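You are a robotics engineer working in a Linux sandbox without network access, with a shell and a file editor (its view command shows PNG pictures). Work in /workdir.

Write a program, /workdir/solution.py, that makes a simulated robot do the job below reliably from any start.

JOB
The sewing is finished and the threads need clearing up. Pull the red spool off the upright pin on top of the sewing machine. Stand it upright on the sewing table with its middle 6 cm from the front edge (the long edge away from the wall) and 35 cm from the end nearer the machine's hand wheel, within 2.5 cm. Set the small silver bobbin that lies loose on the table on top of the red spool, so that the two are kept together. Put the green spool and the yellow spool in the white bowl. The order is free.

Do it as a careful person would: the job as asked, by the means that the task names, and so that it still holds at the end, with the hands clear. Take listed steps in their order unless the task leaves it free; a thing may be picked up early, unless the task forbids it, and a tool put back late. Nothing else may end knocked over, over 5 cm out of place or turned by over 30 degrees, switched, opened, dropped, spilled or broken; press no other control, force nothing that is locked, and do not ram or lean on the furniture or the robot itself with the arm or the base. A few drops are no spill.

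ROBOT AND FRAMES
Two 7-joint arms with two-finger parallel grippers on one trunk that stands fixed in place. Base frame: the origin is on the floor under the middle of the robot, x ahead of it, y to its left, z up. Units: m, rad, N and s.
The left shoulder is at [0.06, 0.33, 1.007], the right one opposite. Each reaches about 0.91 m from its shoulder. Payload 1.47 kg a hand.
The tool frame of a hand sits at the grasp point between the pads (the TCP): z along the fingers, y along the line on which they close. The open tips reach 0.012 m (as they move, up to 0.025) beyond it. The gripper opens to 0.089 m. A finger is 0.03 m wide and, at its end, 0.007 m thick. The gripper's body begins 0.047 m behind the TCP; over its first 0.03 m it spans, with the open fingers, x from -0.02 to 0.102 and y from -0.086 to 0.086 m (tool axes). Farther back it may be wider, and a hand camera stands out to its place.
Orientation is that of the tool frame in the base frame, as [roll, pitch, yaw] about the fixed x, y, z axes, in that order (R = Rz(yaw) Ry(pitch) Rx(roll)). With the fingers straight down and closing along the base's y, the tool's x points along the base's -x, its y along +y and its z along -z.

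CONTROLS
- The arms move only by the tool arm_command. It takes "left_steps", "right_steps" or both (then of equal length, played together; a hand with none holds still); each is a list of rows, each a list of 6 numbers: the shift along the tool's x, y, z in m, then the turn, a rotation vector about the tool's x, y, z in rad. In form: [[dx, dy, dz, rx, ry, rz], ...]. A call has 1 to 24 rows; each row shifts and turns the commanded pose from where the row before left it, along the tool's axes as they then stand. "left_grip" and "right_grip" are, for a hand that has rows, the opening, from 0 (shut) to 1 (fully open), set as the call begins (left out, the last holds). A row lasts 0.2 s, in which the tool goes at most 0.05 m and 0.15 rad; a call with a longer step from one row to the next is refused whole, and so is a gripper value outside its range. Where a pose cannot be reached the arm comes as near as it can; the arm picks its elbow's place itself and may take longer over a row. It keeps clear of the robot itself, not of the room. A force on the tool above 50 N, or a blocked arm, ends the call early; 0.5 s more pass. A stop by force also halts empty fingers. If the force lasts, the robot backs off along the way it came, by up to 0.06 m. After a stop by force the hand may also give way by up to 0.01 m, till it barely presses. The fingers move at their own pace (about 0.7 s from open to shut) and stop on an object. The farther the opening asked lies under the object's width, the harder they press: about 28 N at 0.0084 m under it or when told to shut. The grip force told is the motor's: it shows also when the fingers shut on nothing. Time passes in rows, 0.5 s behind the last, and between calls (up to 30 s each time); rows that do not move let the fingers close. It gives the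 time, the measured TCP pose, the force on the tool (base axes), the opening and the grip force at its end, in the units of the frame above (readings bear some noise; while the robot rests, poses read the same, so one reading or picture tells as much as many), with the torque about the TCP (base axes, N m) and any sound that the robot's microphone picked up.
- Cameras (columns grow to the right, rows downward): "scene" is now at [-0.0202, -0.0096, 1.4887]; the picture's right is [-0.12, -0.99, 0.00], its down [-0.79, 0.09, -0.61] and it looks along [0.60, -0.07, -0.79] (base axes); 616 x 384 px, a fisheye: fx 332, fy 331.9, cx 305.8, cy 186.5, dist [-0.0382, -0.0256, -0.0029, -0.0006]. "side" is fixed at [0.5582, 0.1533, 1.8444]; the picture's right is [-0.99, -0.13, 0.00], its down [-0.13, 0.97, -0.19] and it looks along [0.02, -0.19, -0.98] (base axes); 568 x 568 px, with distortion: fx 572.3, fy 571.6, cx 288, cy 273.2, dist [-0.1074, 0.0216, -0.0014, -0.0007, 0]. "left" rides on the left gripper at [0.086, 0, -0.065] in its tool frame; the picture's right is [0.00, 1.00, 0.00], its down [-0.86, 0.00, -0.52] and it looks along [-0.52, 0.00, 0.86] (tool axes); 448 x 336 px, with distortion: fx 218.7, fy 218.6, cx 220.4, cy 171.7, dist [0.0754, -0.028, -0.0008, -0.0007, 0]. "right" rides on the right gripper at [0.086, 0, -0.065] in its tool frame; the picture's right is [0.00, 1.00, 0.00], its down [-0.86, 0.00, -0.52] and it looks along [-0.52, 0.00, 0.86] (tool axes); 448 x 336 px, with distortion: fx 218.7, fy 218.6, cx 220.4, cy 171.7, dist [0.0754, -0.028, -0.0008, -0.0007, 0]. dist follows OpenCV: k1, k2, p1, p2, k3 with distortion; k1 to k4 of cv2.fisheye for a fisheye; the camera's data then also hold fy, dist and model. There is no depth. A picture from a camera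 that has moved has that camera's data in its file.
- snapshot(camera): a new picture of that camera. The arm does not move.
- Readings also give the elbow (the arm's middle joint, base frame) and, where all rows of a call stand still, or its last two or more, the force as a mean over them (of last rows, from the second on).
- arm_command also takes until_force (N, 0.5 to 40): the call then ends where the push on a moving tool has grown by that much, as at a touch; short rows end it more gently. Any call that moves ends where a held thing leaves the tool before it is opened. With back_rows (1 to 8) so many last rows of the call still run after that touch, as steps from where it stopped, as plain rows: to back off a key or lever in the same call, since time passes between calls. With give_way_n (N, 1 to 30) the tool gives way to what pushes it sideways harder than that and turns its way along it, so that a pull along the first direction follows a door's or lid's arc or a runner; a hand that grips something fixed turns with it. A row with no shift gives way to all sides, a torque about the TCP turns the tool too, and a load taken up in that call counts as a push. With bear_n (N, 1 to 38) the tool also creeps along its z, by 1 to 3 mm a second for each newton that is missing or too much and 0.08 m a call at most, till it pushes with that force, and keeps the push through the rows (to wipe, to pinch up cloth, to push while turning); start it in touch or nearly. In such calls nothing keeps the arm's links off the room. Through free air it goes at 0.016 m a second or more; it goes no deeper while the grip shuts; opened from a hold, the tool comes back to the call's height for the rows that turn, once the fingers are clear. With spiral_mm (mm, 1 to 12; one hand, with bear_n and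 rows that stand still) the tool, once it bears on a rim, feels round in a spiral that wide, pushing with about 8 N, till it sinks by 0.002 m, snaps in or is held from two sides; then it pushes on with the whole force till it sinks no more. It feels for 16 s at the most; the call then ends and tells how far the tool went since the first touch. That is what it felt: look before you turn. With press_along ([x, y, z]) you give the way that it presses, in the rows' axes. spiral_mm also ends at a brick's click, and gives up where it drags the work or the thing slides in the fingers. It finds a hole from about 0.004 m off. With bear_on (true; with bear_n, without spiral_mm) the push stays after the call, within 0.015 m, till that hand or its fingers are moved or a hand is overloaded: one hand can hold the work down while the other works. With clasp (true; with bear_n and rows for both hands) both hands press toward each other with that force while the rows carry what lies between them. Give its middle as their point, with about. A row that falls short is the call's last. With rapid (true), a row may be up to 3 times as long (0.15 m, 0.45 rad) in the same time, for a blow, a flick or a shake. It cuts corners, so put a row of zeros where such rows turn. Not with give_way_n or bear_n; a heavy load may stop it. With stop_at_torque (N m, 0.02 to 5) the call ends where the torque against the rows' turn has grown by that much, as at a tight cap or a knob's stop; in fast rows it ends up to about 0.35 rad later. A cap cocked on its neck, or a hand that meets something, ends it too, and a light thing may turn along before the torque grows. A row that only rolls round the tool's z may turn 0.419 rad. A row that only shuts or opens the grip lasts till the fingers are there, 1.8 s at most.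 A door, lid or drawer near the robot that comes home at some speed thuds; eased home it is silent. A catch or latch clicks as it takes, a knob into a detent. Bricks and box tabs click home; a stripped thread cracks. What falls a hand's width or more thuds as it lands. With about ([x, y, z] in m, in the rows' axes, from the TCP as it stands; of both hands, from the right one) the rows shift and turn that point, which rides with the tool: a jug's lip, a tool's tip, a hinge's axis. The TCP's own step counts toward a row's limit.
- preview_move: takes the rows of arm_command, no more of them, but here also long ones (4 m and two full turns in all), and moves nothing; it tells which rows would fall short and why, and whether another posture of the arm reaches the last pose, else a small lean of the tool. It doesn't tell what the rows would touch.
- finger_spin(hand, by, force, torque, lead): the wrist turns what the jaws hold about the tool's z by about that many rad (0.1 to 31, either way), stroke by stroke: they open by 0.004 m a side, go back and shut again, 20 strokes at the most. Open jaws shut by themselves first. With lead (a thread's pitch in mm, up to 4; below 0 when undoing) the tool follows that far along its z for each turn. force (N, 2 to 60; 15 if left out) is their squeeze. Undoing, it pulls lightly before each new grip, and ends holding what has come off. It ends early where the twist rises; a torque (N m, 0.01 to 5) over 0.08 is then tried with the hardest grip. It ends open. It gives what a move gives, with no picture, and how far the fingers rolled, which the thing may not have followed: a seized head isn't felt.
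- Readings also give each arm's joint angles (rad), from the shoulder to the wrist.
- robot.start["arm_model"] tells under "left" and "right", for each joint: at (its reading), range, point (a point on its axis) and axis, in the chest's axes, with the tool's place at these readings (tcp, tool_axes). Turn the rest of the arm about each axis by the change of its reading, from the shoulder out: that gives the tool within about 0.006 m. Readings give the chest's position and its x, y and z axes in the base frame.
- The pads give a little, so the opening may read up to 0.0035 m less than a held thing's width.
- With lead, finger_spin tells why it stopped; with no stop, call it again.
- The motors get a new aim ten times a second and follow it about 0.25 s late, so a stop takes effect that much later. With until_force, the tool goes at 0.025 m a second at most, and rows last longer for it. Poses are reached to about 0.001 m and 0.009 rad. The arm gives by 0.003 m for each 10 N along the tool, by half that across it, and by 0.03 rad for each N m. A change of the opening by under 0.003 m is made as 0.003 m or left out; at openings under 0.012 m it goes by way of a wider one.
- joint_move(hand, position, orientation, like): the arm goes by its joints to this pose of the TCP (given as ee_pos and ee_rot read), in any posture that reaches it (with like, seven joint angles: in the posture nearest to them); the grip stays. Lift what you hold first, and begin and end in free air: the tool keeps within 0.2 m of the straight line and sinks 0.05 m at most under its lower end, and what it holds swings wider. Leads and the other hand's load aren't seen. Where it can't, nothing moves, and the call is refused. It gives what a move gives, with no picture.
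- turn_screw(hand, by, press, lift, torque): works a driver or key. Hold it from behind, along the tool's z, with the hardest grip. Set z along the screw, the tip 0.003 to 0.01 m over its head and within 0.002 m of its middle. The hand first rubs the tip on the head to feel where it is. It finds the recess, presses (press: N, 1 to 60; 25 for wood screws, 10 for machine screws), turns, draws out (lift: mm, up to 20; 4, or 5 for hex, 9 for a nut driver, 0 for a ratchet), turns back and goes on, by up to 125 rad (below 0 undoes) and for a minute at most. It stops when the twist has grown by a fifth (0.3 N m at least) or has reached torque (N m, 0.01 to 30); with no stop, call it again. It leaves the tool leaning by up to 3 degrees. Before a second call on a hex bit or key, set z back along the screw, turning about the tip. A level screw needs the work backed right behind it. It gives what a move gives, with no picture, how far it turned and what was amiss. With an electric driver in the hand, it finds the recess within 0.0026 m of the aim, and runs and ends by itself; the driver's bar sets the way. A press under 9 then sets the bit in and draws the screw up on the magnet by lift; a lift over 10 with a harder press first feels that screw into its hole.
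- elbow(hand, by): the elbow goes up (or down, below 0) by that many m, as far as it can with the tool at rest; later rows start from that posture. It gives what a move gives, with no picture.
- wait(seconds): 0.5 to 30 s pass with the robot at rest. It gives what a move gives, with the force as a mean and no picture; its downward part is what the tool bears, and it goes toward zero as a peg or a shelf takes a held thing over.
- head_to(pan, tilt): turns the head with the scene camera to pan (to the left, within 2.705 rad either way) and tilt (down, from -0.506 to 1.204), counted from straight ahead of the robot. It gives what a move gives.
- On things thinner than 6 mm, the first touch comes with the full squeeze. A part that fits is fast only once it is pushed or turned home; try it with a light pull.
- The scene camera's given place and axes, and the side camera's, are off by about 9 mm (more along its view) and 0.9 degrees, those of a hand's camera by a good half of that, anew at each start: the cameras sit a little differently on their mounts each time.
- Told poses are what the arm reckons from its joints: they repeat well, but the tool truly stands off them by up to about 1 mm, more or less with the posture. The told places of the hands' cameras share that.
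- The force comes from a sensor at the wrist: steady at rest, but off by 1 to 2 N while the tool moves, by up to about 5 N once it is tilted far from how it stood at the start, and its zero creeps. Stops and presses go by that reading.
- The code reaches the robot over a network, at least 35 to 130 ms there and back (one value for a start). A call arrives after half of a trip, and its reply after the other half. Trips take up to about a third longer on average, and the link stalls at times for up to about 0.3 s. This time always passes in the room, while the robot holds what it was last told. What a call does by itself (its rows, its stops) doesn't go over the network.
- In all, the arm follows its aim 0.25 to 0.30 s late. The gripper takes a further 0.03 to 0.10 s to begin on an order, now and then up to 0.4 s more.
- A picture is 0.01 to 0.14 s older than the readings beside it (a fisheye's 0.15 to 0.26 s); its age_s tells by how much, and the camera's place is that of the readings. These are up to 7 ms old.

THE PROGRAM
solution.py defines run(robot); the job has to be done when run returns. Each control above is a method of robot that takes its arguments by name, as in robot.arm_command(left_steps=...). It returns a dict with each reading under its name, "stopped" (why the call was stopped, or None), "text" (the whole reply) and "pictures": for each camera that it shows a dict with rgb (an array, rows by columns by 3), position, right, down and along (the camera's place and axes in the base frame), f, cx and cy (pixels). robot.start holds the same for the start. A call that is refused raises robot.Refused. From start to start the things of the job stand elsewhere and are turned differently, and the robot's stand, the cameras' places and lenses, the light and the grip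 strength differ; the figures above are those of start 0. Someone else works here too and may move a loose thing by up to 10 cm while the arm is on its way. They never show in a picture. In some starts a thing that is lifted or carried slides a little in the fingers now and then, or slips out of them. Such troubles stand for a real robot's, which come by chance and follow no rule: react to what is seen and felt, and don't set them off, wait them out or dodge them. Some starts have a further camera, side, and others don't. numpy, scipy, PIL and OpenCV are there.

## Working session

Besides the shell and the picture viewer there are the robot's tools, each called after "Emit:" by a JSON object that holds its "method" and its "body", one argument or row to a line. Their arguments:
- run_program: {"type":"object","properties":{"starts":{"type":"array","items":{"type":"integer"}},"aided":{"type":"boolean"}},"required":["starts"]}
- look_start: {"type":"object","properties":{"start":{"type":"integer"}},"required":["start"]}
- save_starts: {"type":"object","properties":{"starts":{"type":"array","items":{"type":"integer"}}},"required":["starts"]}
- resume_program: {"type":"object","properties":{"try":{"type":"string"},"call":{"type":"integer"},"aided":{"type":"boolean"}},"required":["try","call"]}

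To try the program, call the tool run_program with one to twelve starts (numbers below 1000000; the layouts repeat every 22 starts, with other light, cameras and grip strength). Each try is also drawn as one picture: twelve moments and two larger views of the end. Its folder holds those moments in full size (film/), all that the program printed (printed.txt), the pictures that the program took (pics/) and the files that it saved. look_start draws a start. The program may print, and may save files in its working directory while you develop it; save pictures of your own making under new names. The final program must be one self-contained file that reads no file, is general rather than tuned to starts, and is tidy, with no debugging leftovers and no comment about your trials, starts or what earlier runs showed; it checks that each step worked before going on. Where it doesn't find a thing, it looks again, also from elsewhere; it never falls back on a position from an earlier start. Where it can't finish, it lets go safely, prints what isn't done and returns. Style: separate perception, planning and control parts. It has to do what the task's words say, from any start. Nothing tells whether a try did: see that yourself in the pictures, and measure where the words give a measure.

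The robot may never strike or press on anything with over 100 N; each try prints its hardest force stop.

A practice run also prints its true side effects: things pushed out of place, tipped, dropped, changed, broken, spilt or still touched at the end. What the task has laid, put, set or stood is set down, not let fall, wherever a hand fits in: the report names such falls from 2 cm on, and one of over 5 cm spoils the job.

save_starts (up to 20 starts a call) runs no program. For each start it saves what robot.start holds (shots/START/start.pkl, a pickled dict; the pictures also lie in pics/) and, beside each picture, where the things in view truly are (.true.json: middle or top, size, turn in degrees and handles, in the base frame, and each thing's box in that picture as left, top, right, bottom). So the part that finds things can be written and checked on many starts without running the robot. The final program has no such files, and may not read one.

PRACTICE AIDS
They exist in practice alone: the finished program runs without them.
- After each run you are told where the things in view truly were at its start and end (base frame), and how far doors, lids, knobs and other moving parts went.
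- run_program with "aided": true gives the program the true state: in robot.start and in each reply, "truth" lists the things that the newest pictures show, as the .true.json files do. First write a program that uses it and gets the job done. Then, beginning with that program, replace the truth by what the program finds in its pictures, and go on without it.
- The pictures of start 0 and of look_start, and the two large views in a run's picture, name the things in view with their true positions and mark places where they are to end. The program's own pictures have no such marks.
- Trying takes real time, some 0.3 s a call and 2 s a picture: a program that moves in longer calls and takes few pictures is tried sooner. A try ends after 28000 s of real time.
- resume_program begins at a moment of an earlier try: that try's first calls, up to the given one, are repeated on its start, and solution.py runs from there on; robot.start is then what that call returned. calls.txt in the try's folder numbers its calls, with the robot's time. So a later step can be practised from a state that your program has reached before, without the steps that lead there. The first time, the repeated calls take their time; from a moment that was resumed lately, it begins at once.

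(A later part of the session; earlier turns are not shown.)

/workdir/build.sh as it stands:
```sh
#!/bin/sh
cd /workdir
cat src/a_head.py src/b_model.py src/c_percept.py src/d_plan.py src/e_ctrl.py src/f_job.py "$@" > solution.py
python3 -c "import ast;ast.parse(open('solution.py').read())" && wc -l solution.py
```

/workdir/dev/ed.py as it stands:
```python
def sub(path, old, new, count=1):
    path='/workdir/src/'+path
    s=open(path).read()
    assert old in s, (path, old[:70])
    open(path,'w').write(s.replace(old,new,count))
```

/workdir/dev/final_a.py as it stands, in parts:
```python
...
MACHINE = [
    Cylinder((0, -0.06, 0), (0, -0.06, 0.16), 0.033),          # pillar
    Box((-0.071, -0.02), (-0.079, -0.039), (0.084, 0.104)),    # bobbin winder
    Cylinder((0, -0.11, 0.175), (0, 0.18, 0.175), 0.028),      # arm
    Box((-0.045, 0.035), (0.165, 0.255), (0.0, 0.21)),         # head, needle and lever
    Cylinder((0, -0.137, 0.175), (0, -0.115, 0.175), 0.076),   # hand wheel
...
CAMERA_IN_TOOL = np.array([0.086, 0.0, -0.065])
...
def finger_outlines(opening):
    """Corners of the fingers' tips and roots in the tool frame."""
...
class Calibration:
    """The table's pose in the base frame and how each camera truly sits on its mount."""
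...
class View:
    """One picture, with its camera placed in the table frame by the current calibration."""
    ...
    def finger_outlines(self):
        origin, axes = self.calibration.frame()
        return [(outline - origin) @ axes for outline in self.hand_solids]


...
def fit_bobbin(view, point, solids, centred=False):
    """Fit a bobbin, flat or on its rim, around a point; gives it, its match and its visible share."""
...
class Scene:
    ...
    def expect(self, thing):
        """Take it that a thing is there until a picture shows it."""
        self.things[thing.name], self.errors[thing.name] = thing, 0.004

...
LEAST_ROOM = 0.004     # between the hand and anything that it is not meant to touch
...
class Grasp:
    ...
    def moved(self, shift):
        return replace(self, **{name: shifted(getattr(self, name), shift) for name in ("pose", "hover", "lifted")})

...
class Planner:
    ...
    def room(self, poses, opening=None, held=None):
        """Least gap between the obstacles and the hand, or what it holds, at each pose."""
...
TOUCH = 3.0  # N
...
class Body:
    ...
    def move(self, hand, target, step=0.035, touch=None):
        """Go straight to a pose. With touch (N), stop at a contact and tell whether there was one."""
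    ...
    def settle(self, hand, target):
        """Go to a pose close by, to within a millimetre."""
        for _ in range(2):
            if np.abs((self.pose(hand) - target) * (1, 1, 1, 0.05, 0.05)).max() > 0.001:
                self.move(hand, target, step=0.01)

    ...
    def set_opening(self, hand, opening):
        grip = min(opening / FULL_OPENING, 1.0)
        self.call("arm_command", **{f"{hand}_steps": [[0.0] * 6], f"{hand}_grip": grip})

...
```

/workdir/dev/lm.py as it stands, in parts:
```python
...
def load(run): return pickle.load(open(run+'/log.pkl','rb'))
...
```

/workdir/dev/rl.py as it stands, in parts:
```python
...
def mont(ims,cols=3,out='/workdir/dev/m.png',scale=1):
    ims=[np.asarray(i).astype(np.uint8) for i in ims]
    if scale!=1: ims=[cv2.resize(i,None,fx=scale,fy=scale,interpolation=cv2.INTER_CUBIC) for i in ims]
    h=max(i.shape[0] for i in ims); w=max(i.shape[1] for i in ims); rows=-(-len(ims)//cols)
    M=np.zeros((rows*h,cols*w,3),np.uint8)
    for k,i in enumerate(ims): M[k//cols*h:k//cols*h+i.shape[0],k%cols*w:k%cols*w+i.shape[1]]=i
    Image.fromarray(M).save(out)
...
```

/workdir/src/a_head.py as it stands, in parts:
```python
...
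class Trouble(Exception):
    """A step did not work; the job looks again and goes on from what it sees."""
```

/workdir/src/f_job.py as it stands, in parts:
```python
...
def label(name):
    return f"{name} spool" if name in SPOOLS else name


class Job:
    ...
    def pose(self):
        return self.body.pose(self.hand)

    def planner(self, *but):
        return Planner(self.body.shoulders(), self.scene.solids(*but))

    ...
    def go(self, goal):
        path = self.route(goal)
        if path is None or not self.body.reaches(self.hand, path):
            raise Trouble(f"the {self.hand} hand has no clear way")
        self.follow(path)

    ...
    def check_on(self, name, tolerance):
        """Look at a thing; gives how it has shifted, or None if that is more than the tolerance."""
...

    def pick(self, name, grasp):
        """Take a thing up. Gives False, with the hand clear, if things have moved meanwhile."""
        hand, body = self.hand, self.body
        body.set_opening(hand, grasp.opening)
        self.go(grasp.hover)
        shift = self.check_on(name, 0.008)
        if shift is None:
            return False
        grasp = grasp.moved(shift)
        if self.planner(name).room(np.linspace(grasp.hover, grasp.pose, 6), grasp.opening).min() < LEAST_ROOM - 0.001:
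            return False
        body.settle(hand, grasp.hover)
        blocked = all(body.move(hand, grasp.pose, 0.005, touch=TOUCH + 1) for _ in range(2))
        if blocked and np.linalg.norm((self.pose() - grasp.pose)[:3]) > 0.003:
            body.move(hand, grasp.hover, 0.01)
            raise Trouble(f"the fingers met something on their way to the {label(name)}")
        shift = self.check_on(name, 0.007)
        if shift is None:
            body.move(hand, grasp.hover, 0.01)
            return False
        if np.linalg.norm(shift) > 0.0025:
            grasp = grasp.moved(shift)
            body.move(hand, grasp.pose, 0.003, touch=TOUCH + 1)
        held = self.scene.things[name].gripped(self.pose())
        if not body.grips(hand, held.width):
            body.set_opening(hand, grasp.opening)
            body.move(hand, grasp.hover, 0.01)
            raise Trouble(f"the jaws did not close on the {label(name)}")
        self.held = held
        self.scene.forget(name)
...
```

```bash
cd /workdir && cp dev/final_a.py solution.py && sed -n 130,335p runs/021_start2214/calls.txt | cut -c1-150; ls runs/021_start2214/pics | tail -60 | grep png | tr '\n' ' '
```

```text
130 156.4 s preview_move
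131 158.0 s arm_command
132 158.1 s preview_move
133 162.2 s arm_command
134 163.4 s arm_command
135 164.4 s arm_command
136 164.5 s preview_move
137 166.1 s arm_command
138 166.2 s snapshot
139 166.7 s preview_move
140 166.8 s preview_move
141 171.0 s arm_command
142 173.8 s joint_move
143 173.9 s snapshot
144 174.7 s preview_move
145 175.5 s arm_command
146 175.6 s preview_move
147 175.7 s preview_move
148 178.3 s arm_command
149 178.4 s preview_move
150 180.2 s arm_command
151 180.2 s snapshot
152 182.1 s arm_command
153 182.2 s preview_move
154 185.4 s arm_command
155 185.4 s snapshot
156 186.8 s arm_command
157 187.8 s arm_command
158 187.9 s preview_move
159 188.0 s preview_move
160 188.1 s preview_move
161 189.8 s arm_command
162 191.0 s arm_command
163 191.1 s preview_move
164 193.7 s arm_command
165 193.8 s snapshot
166 195.0 s preview_move
167 195.0 s preview_move
168 197.5 s arm_command
169 197.6 s snapshot
170 198.5 s preview_move
171 199.5 s arm_command
172 199.6 s preview_move
173 199.7 s preview_move
174 202.9 s arm_command
175 203.0 s snapshot
176 204.8 s arm_command
177 205.6 s arm_command
178 205.7 s preview_move
179 208.8 s arm_command
180 208.9 s snapshot
181 209.9 s preview_move
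182 211.8 s arm_command
183 211.9 s preview_move
184 211.9 s preview_move
185 214.1 s arm_command
186 214.2 s snapshot
187 215.4 s preview_move
188 216.4 s arm_command
189 216.5 s preview_move
190 216.6 s preview_move
191 219.2 s arm_command
192 219.3 s snapshot
193 221.1 s arm_command
194 221.1 s preview_move
195 224.1 s arm_command
196 224.2 s snapshot
197 225.7 s preview_move
198 227.5 s arm_command
199 227.6 s preview_move
200 227.7 s preview_move
201 229.6 s arm_command
202 229.7 s snapshot
203 231.0 s preview_move
204 232.0 s arm_command
205 232.1 s preview_move
206 232.2 s preview_move
207 234.6 s arm_command
208 234.7 s snapshot
209 235.1 s preview_move
210 238.3 s arm_command
211 238.3 s snapshot
212 239.7 s preview_move
213 241.7 s arm_command
214 241.8 s preview_move
215 241.8 s preview_move
216 243.8 s arm_command
217 243.9 s snapshot
218 245.1 s preview_move
219 245.9 s arm_command
220 246.0 s preview_move
221 246.1 s preview_move
222 248.7 s arm_command
223 248.8 s snapshot
224 250.7 s arm_command
225 250.8 s preview_move
226 253.8 s arm_command
227 253.9 s snapshot
228 255.0 s preview_move
229 257.0 s arm_command
230 257.1 s preview_move
231 257.2 s preview_move
232 259.1 s arm_command
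233 259.2 s snapshot
234 260.4 s preview_move
235 261.2 s arm_command
236 261.3 s preview_move
237 261.4 s preview_move
238 264.5 s arm_command
239 264.6 s snapshot
240 265.6 s arm_command
241 265.7 s preview_move
242 268.9 s arm_command
243 269.0 s snapshot
244 270.7 s preview_move
245 272.6 s arm_command
246 272.7 s preview_move
247 272.7 s preview_move
248 275.8 s arm_command
249 275.8 s snapshot
250 277.2 s preview_move
251 278.2 s arm_command
252 278.3 s preview_move
253 278.4 s preview_move
254 280.4 s arm_command
255 280.5 s snapshot
256 280.8 s preview_move
257 284.0 s arm_command
258 284.1 s snapshot
259 285.4 s preview_move
260 287.4 s arm_command
261 287.5 s preview_move
262 287.6 s preview_move
263 289.6 s arm_command
264 289.7 s snapshot
265 290.9 s preview_move
266 291.7 s arm_command
267 291.8 s preview_move
268 291.9 s preview_move
269 294.3 s arm_command
270 294.4 s snapshot
271 295.5 s arm_command
272 295.5 s preview_move
273 298.6 s arm_command
274 298.6 s snapshot
275 299.6 s preview_move
276 301.6 s arm_command
277 301.7 s preview_move
278 301.8 s preview_move
279 304.0 s arm_command
280 304.1 s snapshot
281 305.4 s preview_move
282 306.4 s arm_command
283 306.5 s preview_move
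284 306.6 s preview_move
285 308.6 s arm_command
286 308.6 s snapshot
287 309.6 s arm_command
288 309.7 s preview_move
289 312.7 s arm_command
290 312.8 s snapshot
291 314.4 s preview_move
292 316.4 s arm_command
293 316.5 s preview_move
294 316.6 s preview_move
295 318.6 s arm_command
296 318.7 s snapshot
297 320.0 s preview_move
298 320.8 s arm_command
299 320.9 s preview_move
300 321.0 s preview_move
301 323.3 s arm_command
302 323.4 s snapshot
303 324.4 s arm_command
304 324.4 s preview_move
305 327.7 s arm_command
306 327.7 s snapshot
307 329.1 s preview_move
308 330.9 s arm_command
309 331.0 s preview_move
310 331.1 s preview_move
311 333.3 s arm_command
312 333.4 s snapshot
313 334.0 s preview_move
314 334.1 s preview_move
315 336.5 s arm_command
316 336.6 s snapshot
317 336.9 s preview_move
318 337.0 s preview_move
319 339.9 s arm_command
320 341.7 s joint_move
321 341.8 s snapshot
322 342.1 s preview_move
323 342.2 s preview_move
324 346.2 s arm_command
325 346.2 s snapshot
326 346.8 s preview_move
327 346.8 s preview_move
328 351.4 s arm_command
329 354.1 s joint_move
199_right.png 205_right.png 211_right.png 217_right.png 222_right.png 228_right.png 235_right.png 238_right.png 244_right.png 251_right.png 255_right.png 261_right.png 268_right.png 272_right.png 278_right.png 285_right.png 288_right.png 294_right.png 300_right.png 305_right.png 311_right.png 317_right.png 322_right.png 328_right.png 334_right.png 338_right.png 345_right.png 349_right.png 354_scene.png 358_right.png 
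```

View /workdir/runs/021_start2214/film.png

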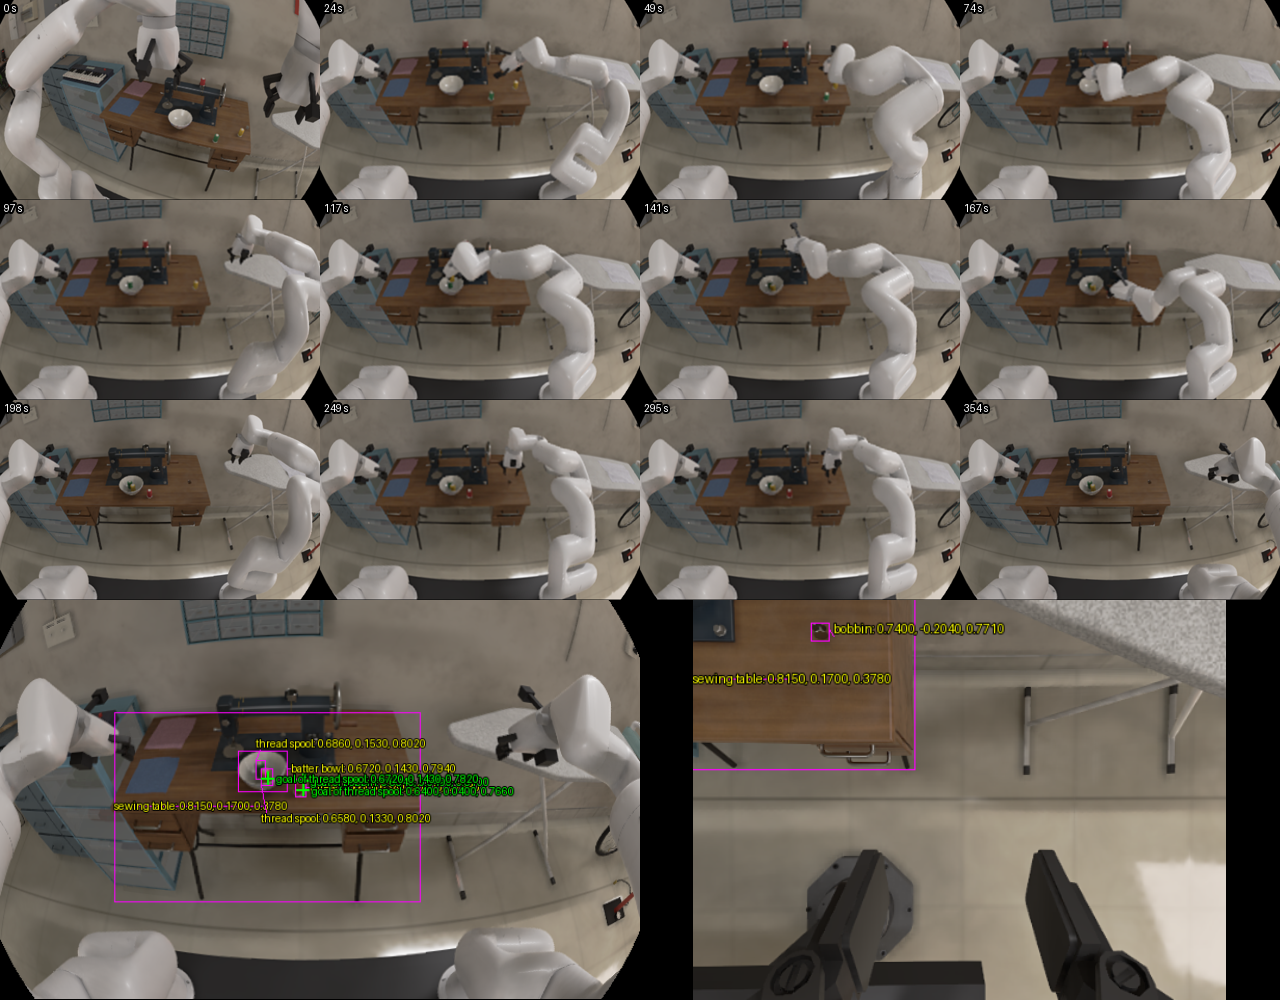

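```bash
cd /workdir && python3 -c "
import sys; sys.path.insert(0,'dev')
from rl import *
fs=['185_right','199_right','205_right','211_right','217_right','222_right','228_right','235_right','238_right']
import os
print(sorted(os.listdir('runs/021_start2214/pics'))[::2])
ims=[np.asarray(Image.open('runs/021_start2214/pics/'+f+'.png').convert('RGB')) for f in fs if os.path.exists('runs/021_start2214/pics/'+f+'.png')]
mont(ims,3)
"; cat runs/021_start2214/pics/217_right.json
```

```text
['000_left.json', '000_right.json', '000_scene.json', '000_side.json', '005_scene.json', '011_right.json', '015_right.json', '020_right.json', '024_right.json', '036_right.json', '041_right.json', '048_right.json', '053_right.json', '065_right.json', '069_right.json', '077_right.json', '083_scene.json', '090_right.json', '095_right.json', '107_right.json', '111_right.json', '119_right.json', '124_scene.json', '130_right.json', '136_right.json', '149_right.json', '159_right.json', '165_scene.json', '173_right.json', '178_right.json', '188_right.json', '193_scene.json', '199_right.json', '205_right.json', '211_right.json', '217_right.json', '222_right.json', '228_right.json', '235_right.json', '238_right.json', '244_right.json', '251_right.json', '255_right.json', '261_right.json', '268_right.json', '272_right.json', '278_right.json', '285_right.json', '288_right.json', '294_right.json', '300_right.json', '305_right.json', '311_right.json', '317_right.json', '322_right.json', '328_right.json', '334_right.json', '338_right.json', '345_right.json', '349_right.json', '354_scene.json', '358_right.json']
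{"position": [0.827, -0.1819, 0.9136], "right": [0.2201, -0.9755, -0.0037], "down": [-0.8341, -0.1901, 0.5178], "along": [-0.5059, -0.1109, -0.8555], "f": 218.7, "cx": 220.4, "cy": 171.7, "fy": 218.6, "dist": [0.0754, -0.028, -0.0008, -0.0007, 0], "model": "radial", "age_s": 0.093}
```

View /workdir/dev/m.png

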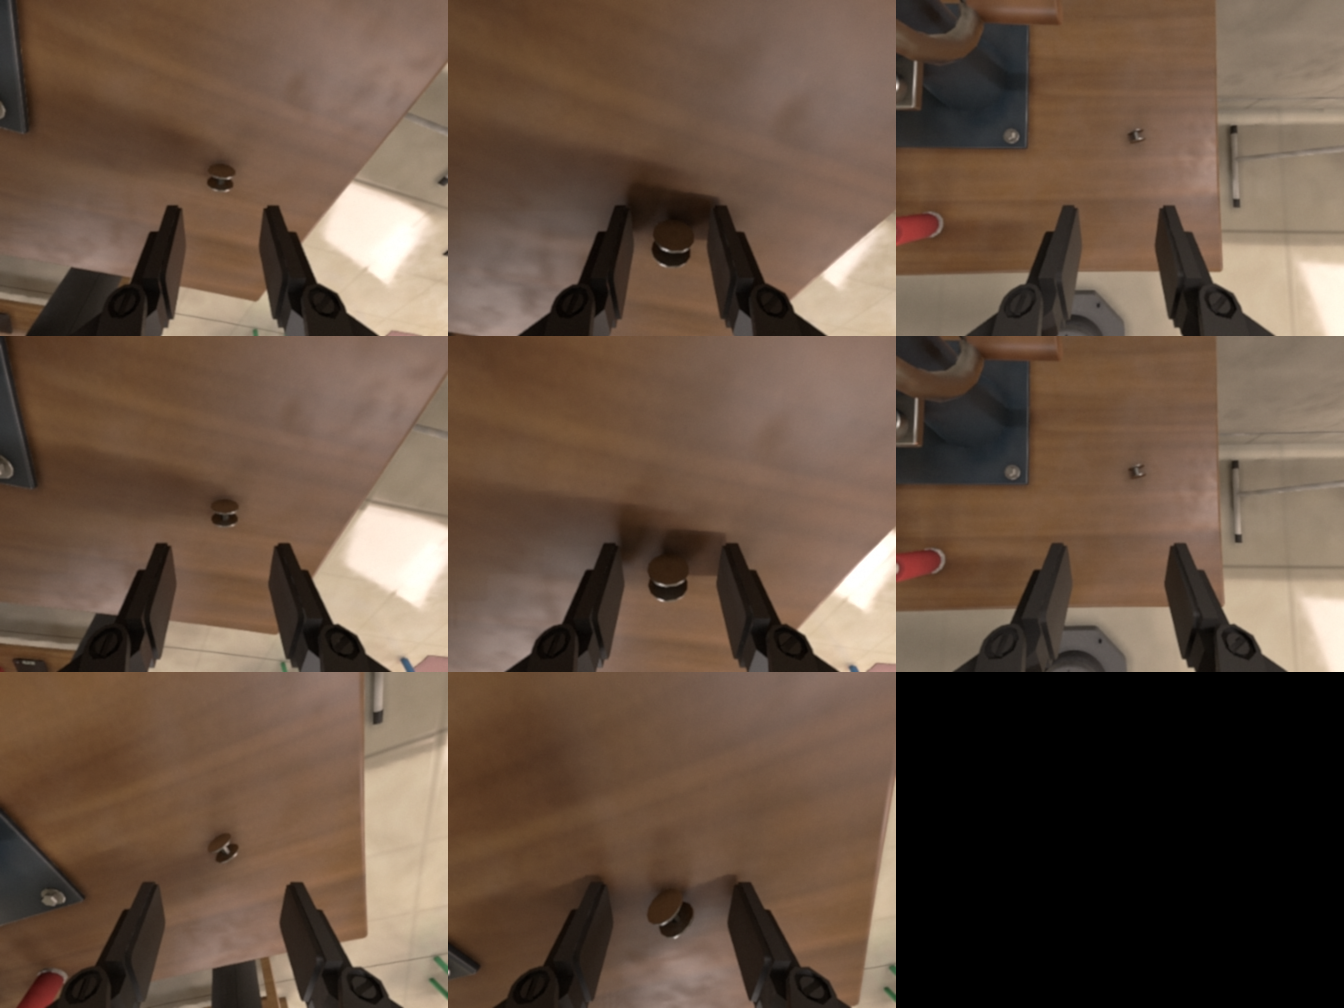

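```bash
cd /workdir && cat > dev/rp.py <<'EOF'
"""replay pictures of a clean run with the calibration of a logged run of the same start"""
from rl import *
import json
def views(run, logged, opening=0.04):
    L=pickle.load(open(f'/workdir/runs/{logged}/log.pkl','rb')); cs=L[-1][3]['state']
    cal=Calibration(); cal.table,cal.mounts=cs['table'],cs['mounts']
    for f in sorted(glob.glob(f'/workdir/runs/{run}/pics/*_right.png')):
        p=json.load(open(f[:-4]+'.json')); p['rgb']=np.asarray(Image.open(f).convert('RGB'))
        C=np.column_stack([p[k] for k in('right','down','along')])
        M=np.column_stack([(0,1,0),(-0.855,0,-0.52),(-0.52,0,0.855)])
        axes=C@M.T; pos=np.array(p['position'])-axes@CAMERA_IN_TOOL
        yield int(os.path.basename(f)[:3]),View('right',p,cal,[pos+o@axes.T for o in finger_outlines(opening)]),p['rgb']
EOF
cat > dev/t4.py <<'EOF'
from rp import *
true=np.array([-0.075,-0.264,0.0105])
for i,v,rgb in views('021_start2214','022_start2214'):
    if i<180: continue
    b,m,vis=fit_bobbin(v,true,MACHINE)
    print(i,'dist %.2f'%np.linalg.norm(v.position-true),b.centre,b.axis,'match %.2f vis %.2f'%(m,vis))
EOF
cd dev && python3 t4.py; cd ..; sed -n 120,420p runs/021_start2219/calls.txt | grep -v preview | awk '{printf "%s:%s:%s ", $1,$2,substr($4,1,4)}'; ls runs/021_start2219/pics | grep png | tr '\n' ' '
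```

```text
188 dist 0.19 [-0.074 -0.264  0.011] [0.955 0.296 0.   ] match 0.71 vis 1.00
199 dist 0.16 [-0.074 -0.264  0.011] [-0.982 -0.188  0.   ] match 0.72 vis 1.00
205 dist 0.12 [-0.084 -0.245  0.006] [0. 0. 1.] match 0.04 vis 0.35
211 dist 0.27 [-0.075 -0.264  0.011] [0.944 0.329 0.   ] match 0.74 vis 1.00
217 dist 0.16 [-0.074 -0.265  0.011] [0.983 0.184 0.   ] match 0.70 vis 1.00
222 dist 0.12 [-0.086 -0.246  0.006] [0. 0. 1.] match 0.00 vis 0.00
228 dist 0.27 [-0.075 -0.263  0.011] [0.966 0.259 0.   ] match 0.75 vis 1.00
235 dist 0.16 [-0.075 -0.265  0.011] [0.975 0.221 0.   ] match 0.88 vis 1.00
238 dist 0.12 [-0.101 -0.245  0.006] [0. 0. 1.] match -0.00 vis 0.99
244 dist 0.27 [-0.075 -0.263  0.011] [0.901 0.433 0.   ] match 0.77 vis 1.00
251 dist 0.16 [-0.074 -0.265  0.011] [-0.974 -0.227  0.   ] match 0.86 vis 1.00
255 dist 0.12 [-0.102 -0.25   0.006] [0. 0. 1.] match -0.07 vis 0.97
261 dist 0.27 [-0.075 -0.263  0.011] [0.865 0.501 0.   ] match 0.74 vis 1.00
268 dist 0.16 [-0.075 -0.261  0.011] [0.983 0.184 0.   ] match 0.67 vis 1.00
272 dist 0.12 [-0.057 -0.264  0.006] [0. 0. 1.] match 0.01 vis 0.54
278 dist 0.27 [-0.075 -0.261  0.011] [0.966 0.259 0.   ] match 0.75 vis 1.00
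285 dist 0.16 [-0.074 -0.263  0.011] [-0.982 -0.188  0.   ] match 0.79 vis 1.00
288 dist 0.11 [-0.086 -0.245  0.006] [0. 0. 1.] match 0.01 vis 0.41
294 dist 0.27 [-0.075 -0.262  0.011] [0.9   0.435 0.   ] match 0.78 vis 1.00
300 dist 0.16 [-0.075 -0.264  0.011] [0.983 0.184 0.   ] match 0.63 vis 1.00
305 dist 0.12 [-0.083 -0.269  0.006] [0. 0. 1.] match -0.01 vis 1.00
311 dist 0.27 [-0.075 -0.263  0.011] [0.865 0.501 0.   ] match 0.75 vis 1.00
317 dist 0.16 [-0.074 -0.265  0.011] [0.975 0.223 0.   ] match 0.87 vis 1.00
322 dist 0.12 [-0.102 -0.245  0.006] [0. 0. 1.] match -0.00 vis 0.98
328 dist 0.27 [-0.075 -0.263  0.011] [0.966 0.259 0.   ] match 0.75 vis 1.00
334 dist 0.16 [-0.075 -0.265  0.011] [0.975 0.221 0.   ] match 0.88 vis 1.00
338 dist 0.12 [-0.1   -0.246  0.006] [0. 0. 1.] match -0.00 vis 0.99
345 dist 0.27 [-0.075 -0.263  0.011] [0.866 0.499 0.   ] match 0.75 vis 1.00
349 dist 0.24 [-0.074 -0.264  0.011] [-0.974 -0.225  0.   ] match 0.90 vis 1.00
358 dist 0.40 [-0.072 -0.269  0.006] [0. 0. 1.] match 0.00 vis 0.00
121:148.2:arm_ 122:149.4:arm_ 124:152.2:arm_ 125:152.3:snap 128:156.3:arm_ 129:156.4:snap 131:158.7:arm_ 134:162.3:arm_ 135:162.5:snap 137:165.8:arm_ 138:165.9:snap 139:167.9:arm_ 140:169.0:arm_ 144:170.9:arm_ 145:171.1:snap 147:173.0:arm_ 149:177.5:arm_ 150:178.5:arm_ 152:180.3:arm_ 153:180.4:snap 156:184.0:arm_ 157:185.4:join 158:185.5:snap 160:187.2:arm_ 163:189.3:arm_ 164:189.4:snap 165:190.3:arm_ 167:193.5:arm_ 168:193.6:snap 169:195.0:arm_ 170:196.2:arm_ 174:198.0:arm_ 175:199.2:arm_ 177:201.9:arm_ 178:202.1:snap 181:204.6:arm_ 182:204.8:snap 184:206.8:arm_ 187:209.0:arm_ 188:209.1:snap 189:210.1:arm_ 191:213.5:arm_ 192:213.6:snap 193:214.9:arm_ 194:216.3:arm_ 195:217.6:arm_ 197:220.3:arm_ 198:220.4:snap 201:223.0:arm_ 202:223.1:snap 204:225.2:arm_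 207:227.6:arm_ 208:227.7:snap 209:228.7:arm_ 211:231.8:arm_ 212:231.9:snap 213:233.3:arm_ 214:234.4:arm_ 218:236.4:arm_ 219:237.6:arm_ 221:240.4:arm_ 222:240.5:snap 225:243.4:arm_ 226:243.5:snap 228:245.5:arm_ 231:248.6:arm_ 232:248.6:snap 233:250.4:arm_ 235:253.5:arm_ 236:253.7:snap 237:254.8:arm_ 238:255.9:arm_ 242:258.9:arm_ 243:260.2:arm_ 245:262.9:arm_ 246:263.0:snap 249:266.4:arm_ 250:268.0:join 251:268.1:snap 253:270.2:arm_ 256:273.5:arm_ 257:273.6:snap 259:277.1:arm_ 260:277.2:snap 261:278.7:arm_ 262:279.7:arm_ 266:281.9:arm_ 267:282.0:snap 269:284.1:arm_ 270:284.9:arm_ 271:285.0:snap 272:288.3:arm_ 273:289.4:arm_ 275:291.1:arm_ 276:291.2:snap 279:295.1:arm_ 280:295.2:snap 283:299.7:arm_ 284:299.8:snap 287:303.7:arm_ 288:305.1:join 289:305.2:snap 292:310.1:arm_ 293:310.2:snap 296:315.9:arm_ 297:317.8:join 000_left.png 000_right.png 000_scene.png 000_side.png 005_scene.png 011_right.png 015_right.png 020_right.png 024_right.png 037_right.png 042_right.png 058_right.png 061_right.png 071_right.png 076_scene.png 084_right.png 089_right.png 101_right.png 106_right.png 114_right.png 120_scene.png 126_right.png 131_right.png 147_right.png 152_scene.png 158_right.png 162_right.png 169_right.png 178_right.png 183_scene.png 189_right.png 193_right.png 204_right.png 208_scene.png 214_right.png 218_right.png 225_right.png 229_scene.png 235_right.png 239_right.png 250_right.png 254_scene.png 260_right.png 264_right.png 275_right.png 280_scene.png 286_right.png 289_right.png 296_right.png 301_right.png 306_right.png 310_scene.png 314_right.png 319_scene.png 323_right.png 
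```

View /workdir/runs/021_start2219/film.png

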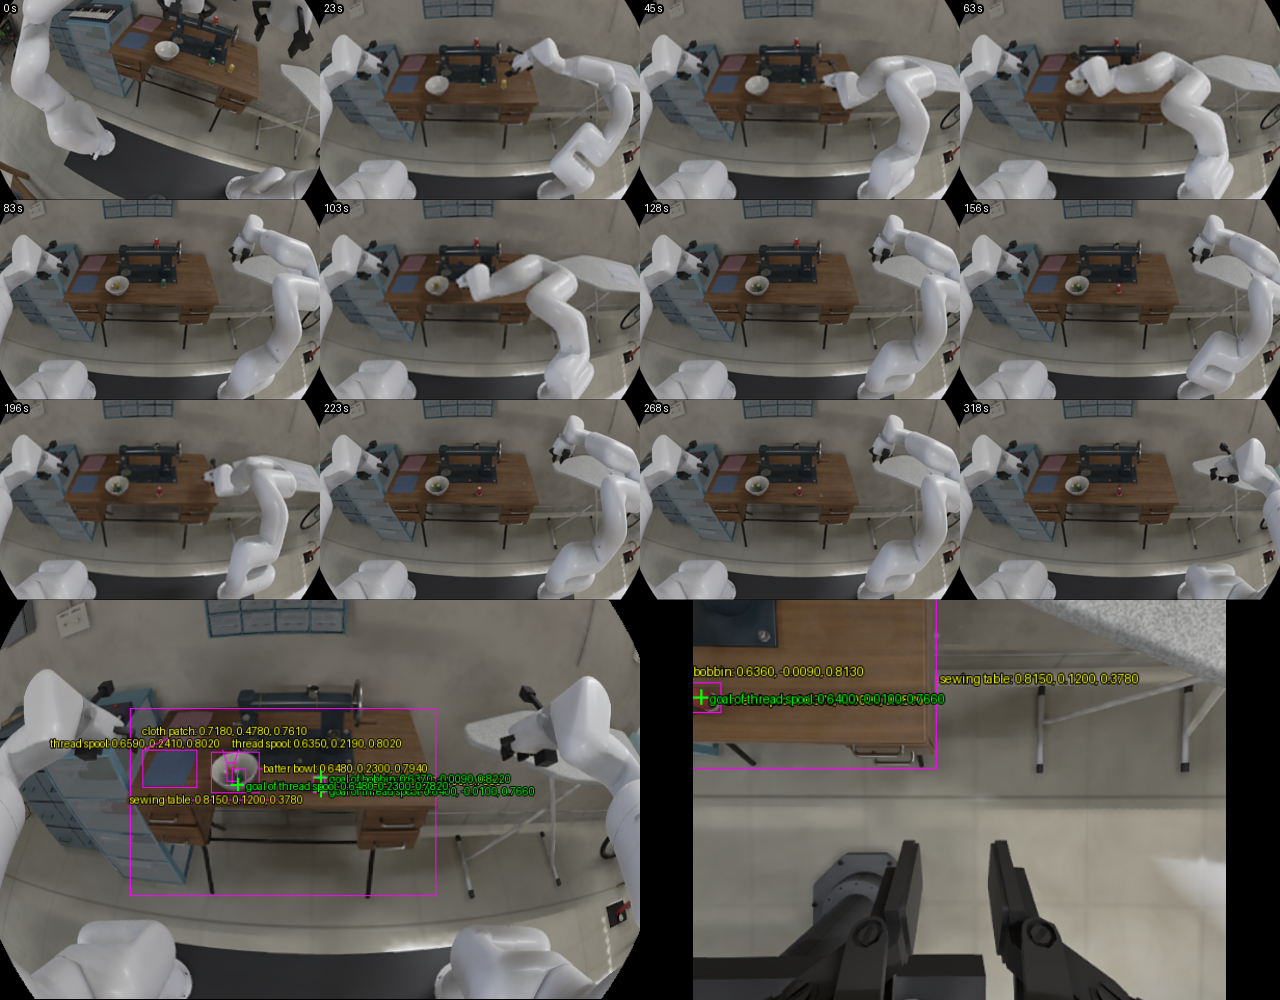

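```bash
cd /workdir && python3 -c "
import sys; sys.path.insert(0,'dev')
from rl import *
fs=[158,162,169,178,189,193,204,214,218,225,235,239,250,260,264,275,286,289,296,301]
ims=[cv2.putText(np.array(Image.open('runs/021_start2219/pics/%03d_right.png'%f).convert('RGB'))[100:336,80:368].copy(),str(f),(5,20),0,.7,(255,255,0),2) for f in fs]
mont(ims,5)
"
```

```text
(no output)
```

View /workdir/dev/m.png

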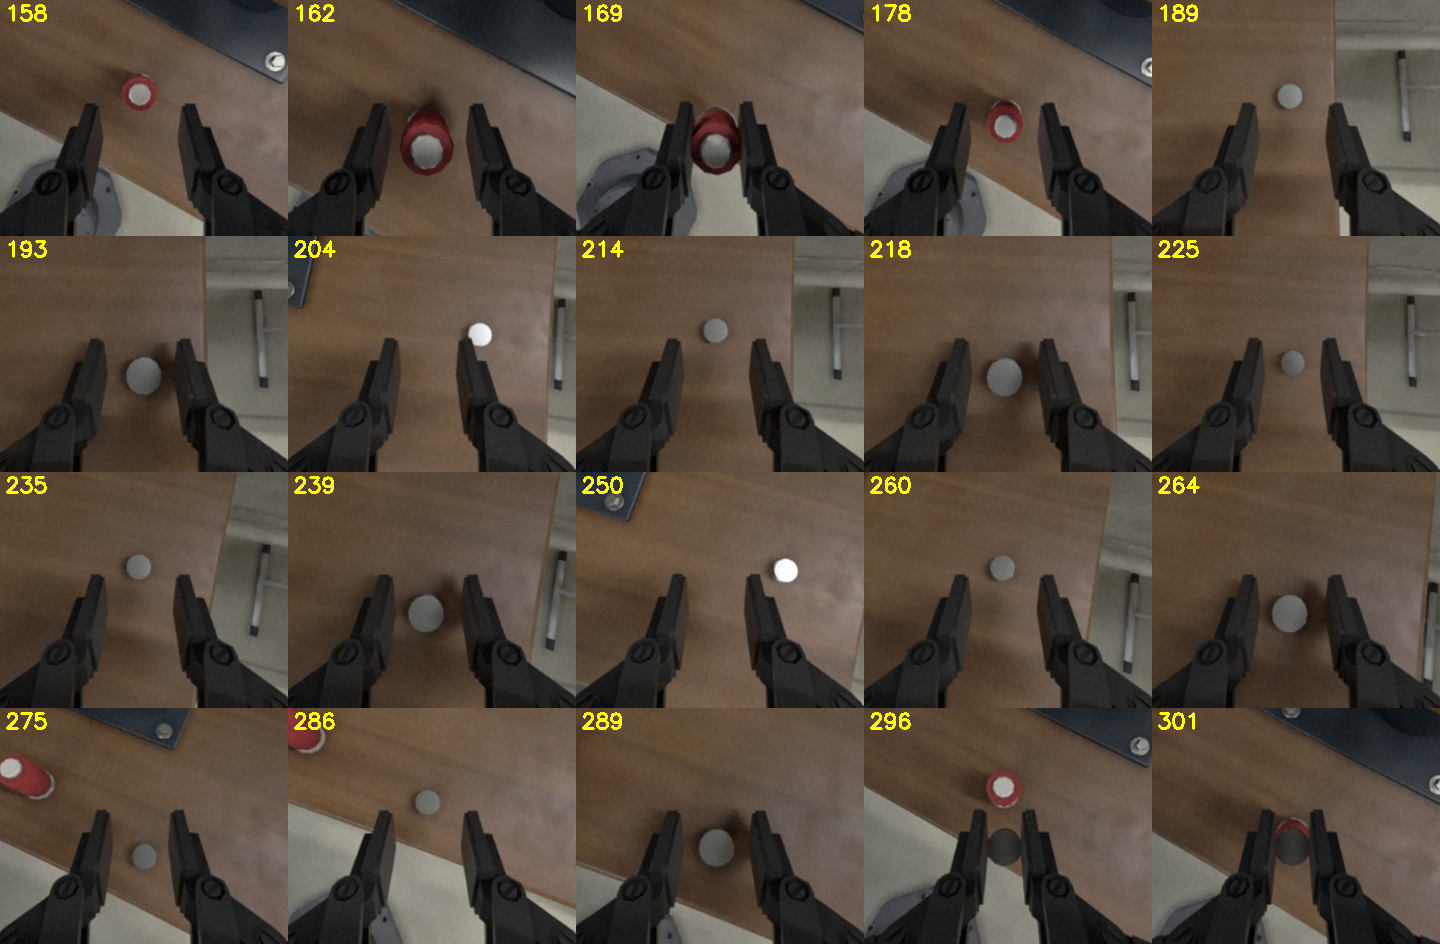

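```bash
cd /workdir && cat dev/ed.py && cat > dev/e1.py <<'EOF'
from ed import sub
sub('f_job.py','''    def pick(self, name, grasp):
        """Take a thing up. Gives False, with the hand clear, if things have moved meanwhile."""
        hand, body = self.hand, self.body
        body.set_opening(hand, grasp.opening)
        self.go(grasp.hover)
        shift = self.check_on(name, 0.008)
        if shift is None:
            return False
        grasp = grasp.moved(shift)
        if self.planner(name).room(np.linspace(grasp.hover, grasp.pose, 6), grasp.opening).min() < LEAST_ROOM - 0.001:
            return False
        body.settle(hand, grasp.hover)
        blocked = all(body.move(hand, grasp.pose, 0.005, touch=TOUCH + 1) for _ in range(2))
        if blocked and np.linalg.norm((self.pose() - grasp.pose)[:3]) > 0.003:
            body.move(hand, grasp.hover, 0.01)
            raise Trouble(f"the fingers met something on their way to the {label(name)}")
        shift = self.check_on(name, 0.007)
        if shift is None:
            body.move(hand, grasp.hover, 0.01)
            return False
        if np.linalg.norm(shift) > 0.0025:
''','''    def close_in(self, name, grasp):
        """From the hover pose, put the jaws around a thing; gives the grasp as made, or None if things have moved."""
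        hand, body = self.hand, self.body
        shift = self.check_on(name, 0.008)
        if shift is None:
            return None
        grasp = grasp.moved(shift)
        if self.planner(name).room(np.linspace(grasp.hover, grasp.pose, 6), grasp.opening).min() < LEAST_ROOM - 0.001:
            return None
        body.settle(hand, grasp.hover)
        blocked = all(body.move(hand, grasp.pose, 0.005, touch=TOUCH + 1) for _ in range(2))
        if blocked and np.linalg.norm((self.pose() - grasp.pose)[:3]) > 0.003:
            body.move(hand, grasp.hover, 0.01)
            raise Trouble(f"the fingers met something on their way to the {label(name)}")
        return grasp

    def pick(self, name, grasp):
        """Take a thing up. Gives False, with the hand clear, if things have moved meanwhile."""
        hand, body = self.hand, self.body
        body.set_opening(hand, grasp.opening)
        self.go(grasp.hover)
        grasp = self.close_in(name, grasp)
        if grasp is None:
            return False
        thing = self.scene.things[name]
        shift = self.check_on(name, 0.007)
        if shift is None:
            # The hand's shadow can hide a thing, so a look from farther off decides whether it has moved.
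            body.move(hand, grasp.hover, 0.01)
            self.scene.expect(thing)
            grasp = self.close_in(name, grasp)
            if grasp is None:
                return False
        elif np.linalg.norm(shift) > 0.0025:
''')
EOF
cd dev && python3 e1.py && cd .. && ./build.sh dev/wrap.py
```

```text
def sub(path, old, new, count=1):
    path='/workdir/src/'+path
    s=open(path).read()
    assert old in s, (path, old[:70])
    open(path,'w').write(s.replace(old,new,count))
1937 solution.py
```

Emit:
{"method": "resume_program", "body": {
  "try": "021_start2214",
  "call": 143,
  "aided": true
}}

```text
start 2214: the program ran to its end; ended at 703 s after 519 calls; force stops 0; side effects: none; picture: runs/023_start2214/film.png
truly, at the start (base frame, m): thread spool middle [0.815, 0.06, 0.991], turned 0.0 degrees; sewing table middle [0.815, 0.17, 0.378], turned -90.0 degrees; bobbin middle [0.772, -0.286, 0.766], turned -47.0 degrees; thread spool middle [0.617, -0.082, 0.783], turned -23.0 degrees; batter bowl middle [0.672, 0.143, 0.794], turned 83.0 degrees; thread spool middle [0.7, -0.233, 0.783], turned 73.0 degrees
truly, at the end (base frame, m): thread spool middle [0.634, 0.04, 0.783], turned 21.0 degrees; sewing table middle [0.815, 0.17, 0.378], turned -90.0 degrees; bobbin middle [0.636, 0.045, 0.813], turned 16.0 degrees; thread spool middle [0.686, 0.153, 0.802], turned 7.0 degrees; batter bowl middle [0.672, 0.143, 0.794], turned 83.0 degrees; thread spool middle [0.658, 0.132, 0.802], turned 102.0 degrees
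truly, parts that move: sewing machine wheel turns from 0 (shut) to 360 (open) degrees: 0 at the start, 0 to 0 on the way, 0 at the end; upper right sewing drawer slides from 0 (shut) to 281 (open) mm: 0 at the start, 0 to 0 on the way, 0 at the end; bottom right notions cabinet drawer slides from 0 (shut) to 125 (open) mm: 0 at the start, 0 to 0 on the way, 0 at the end; third right notions cabinet drawer slides from 0 (shut) to 125 (open) mm: 0 at the start, 0 to 0 on the way, 0 at the end; bottom third notions cabinet drawer slides from 0 (shut) to 125 (open) mm: 0 at the start, 0 to 0 on the way, 0 at the end; lower right sewing drawer slides from 0 (shut) to 281 (open) mm: 0 at the start, 0 to 0 on the way, 0 at the end; presser foot lever slides from 0 (shut) to 20 (open) mm: 0 at the start, 0 to 0 on the way, 0 at the end; bottom second notions cabinet drawer slides from 0 (shut) to 125 (open) mm: 0 at the start, 0 to 0 on the way, 0 at the end
Starting over: the load slipped out of the right hand.
Starting over: the jaws did not close on the bobbin.
Starting over: the jaws did not close on the bobbin.
Starting over: the jaws did not close on the bobbin.
Starting over: the jaws did not close on the bobbin.
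Not done: the bobbin on the red spool.
```

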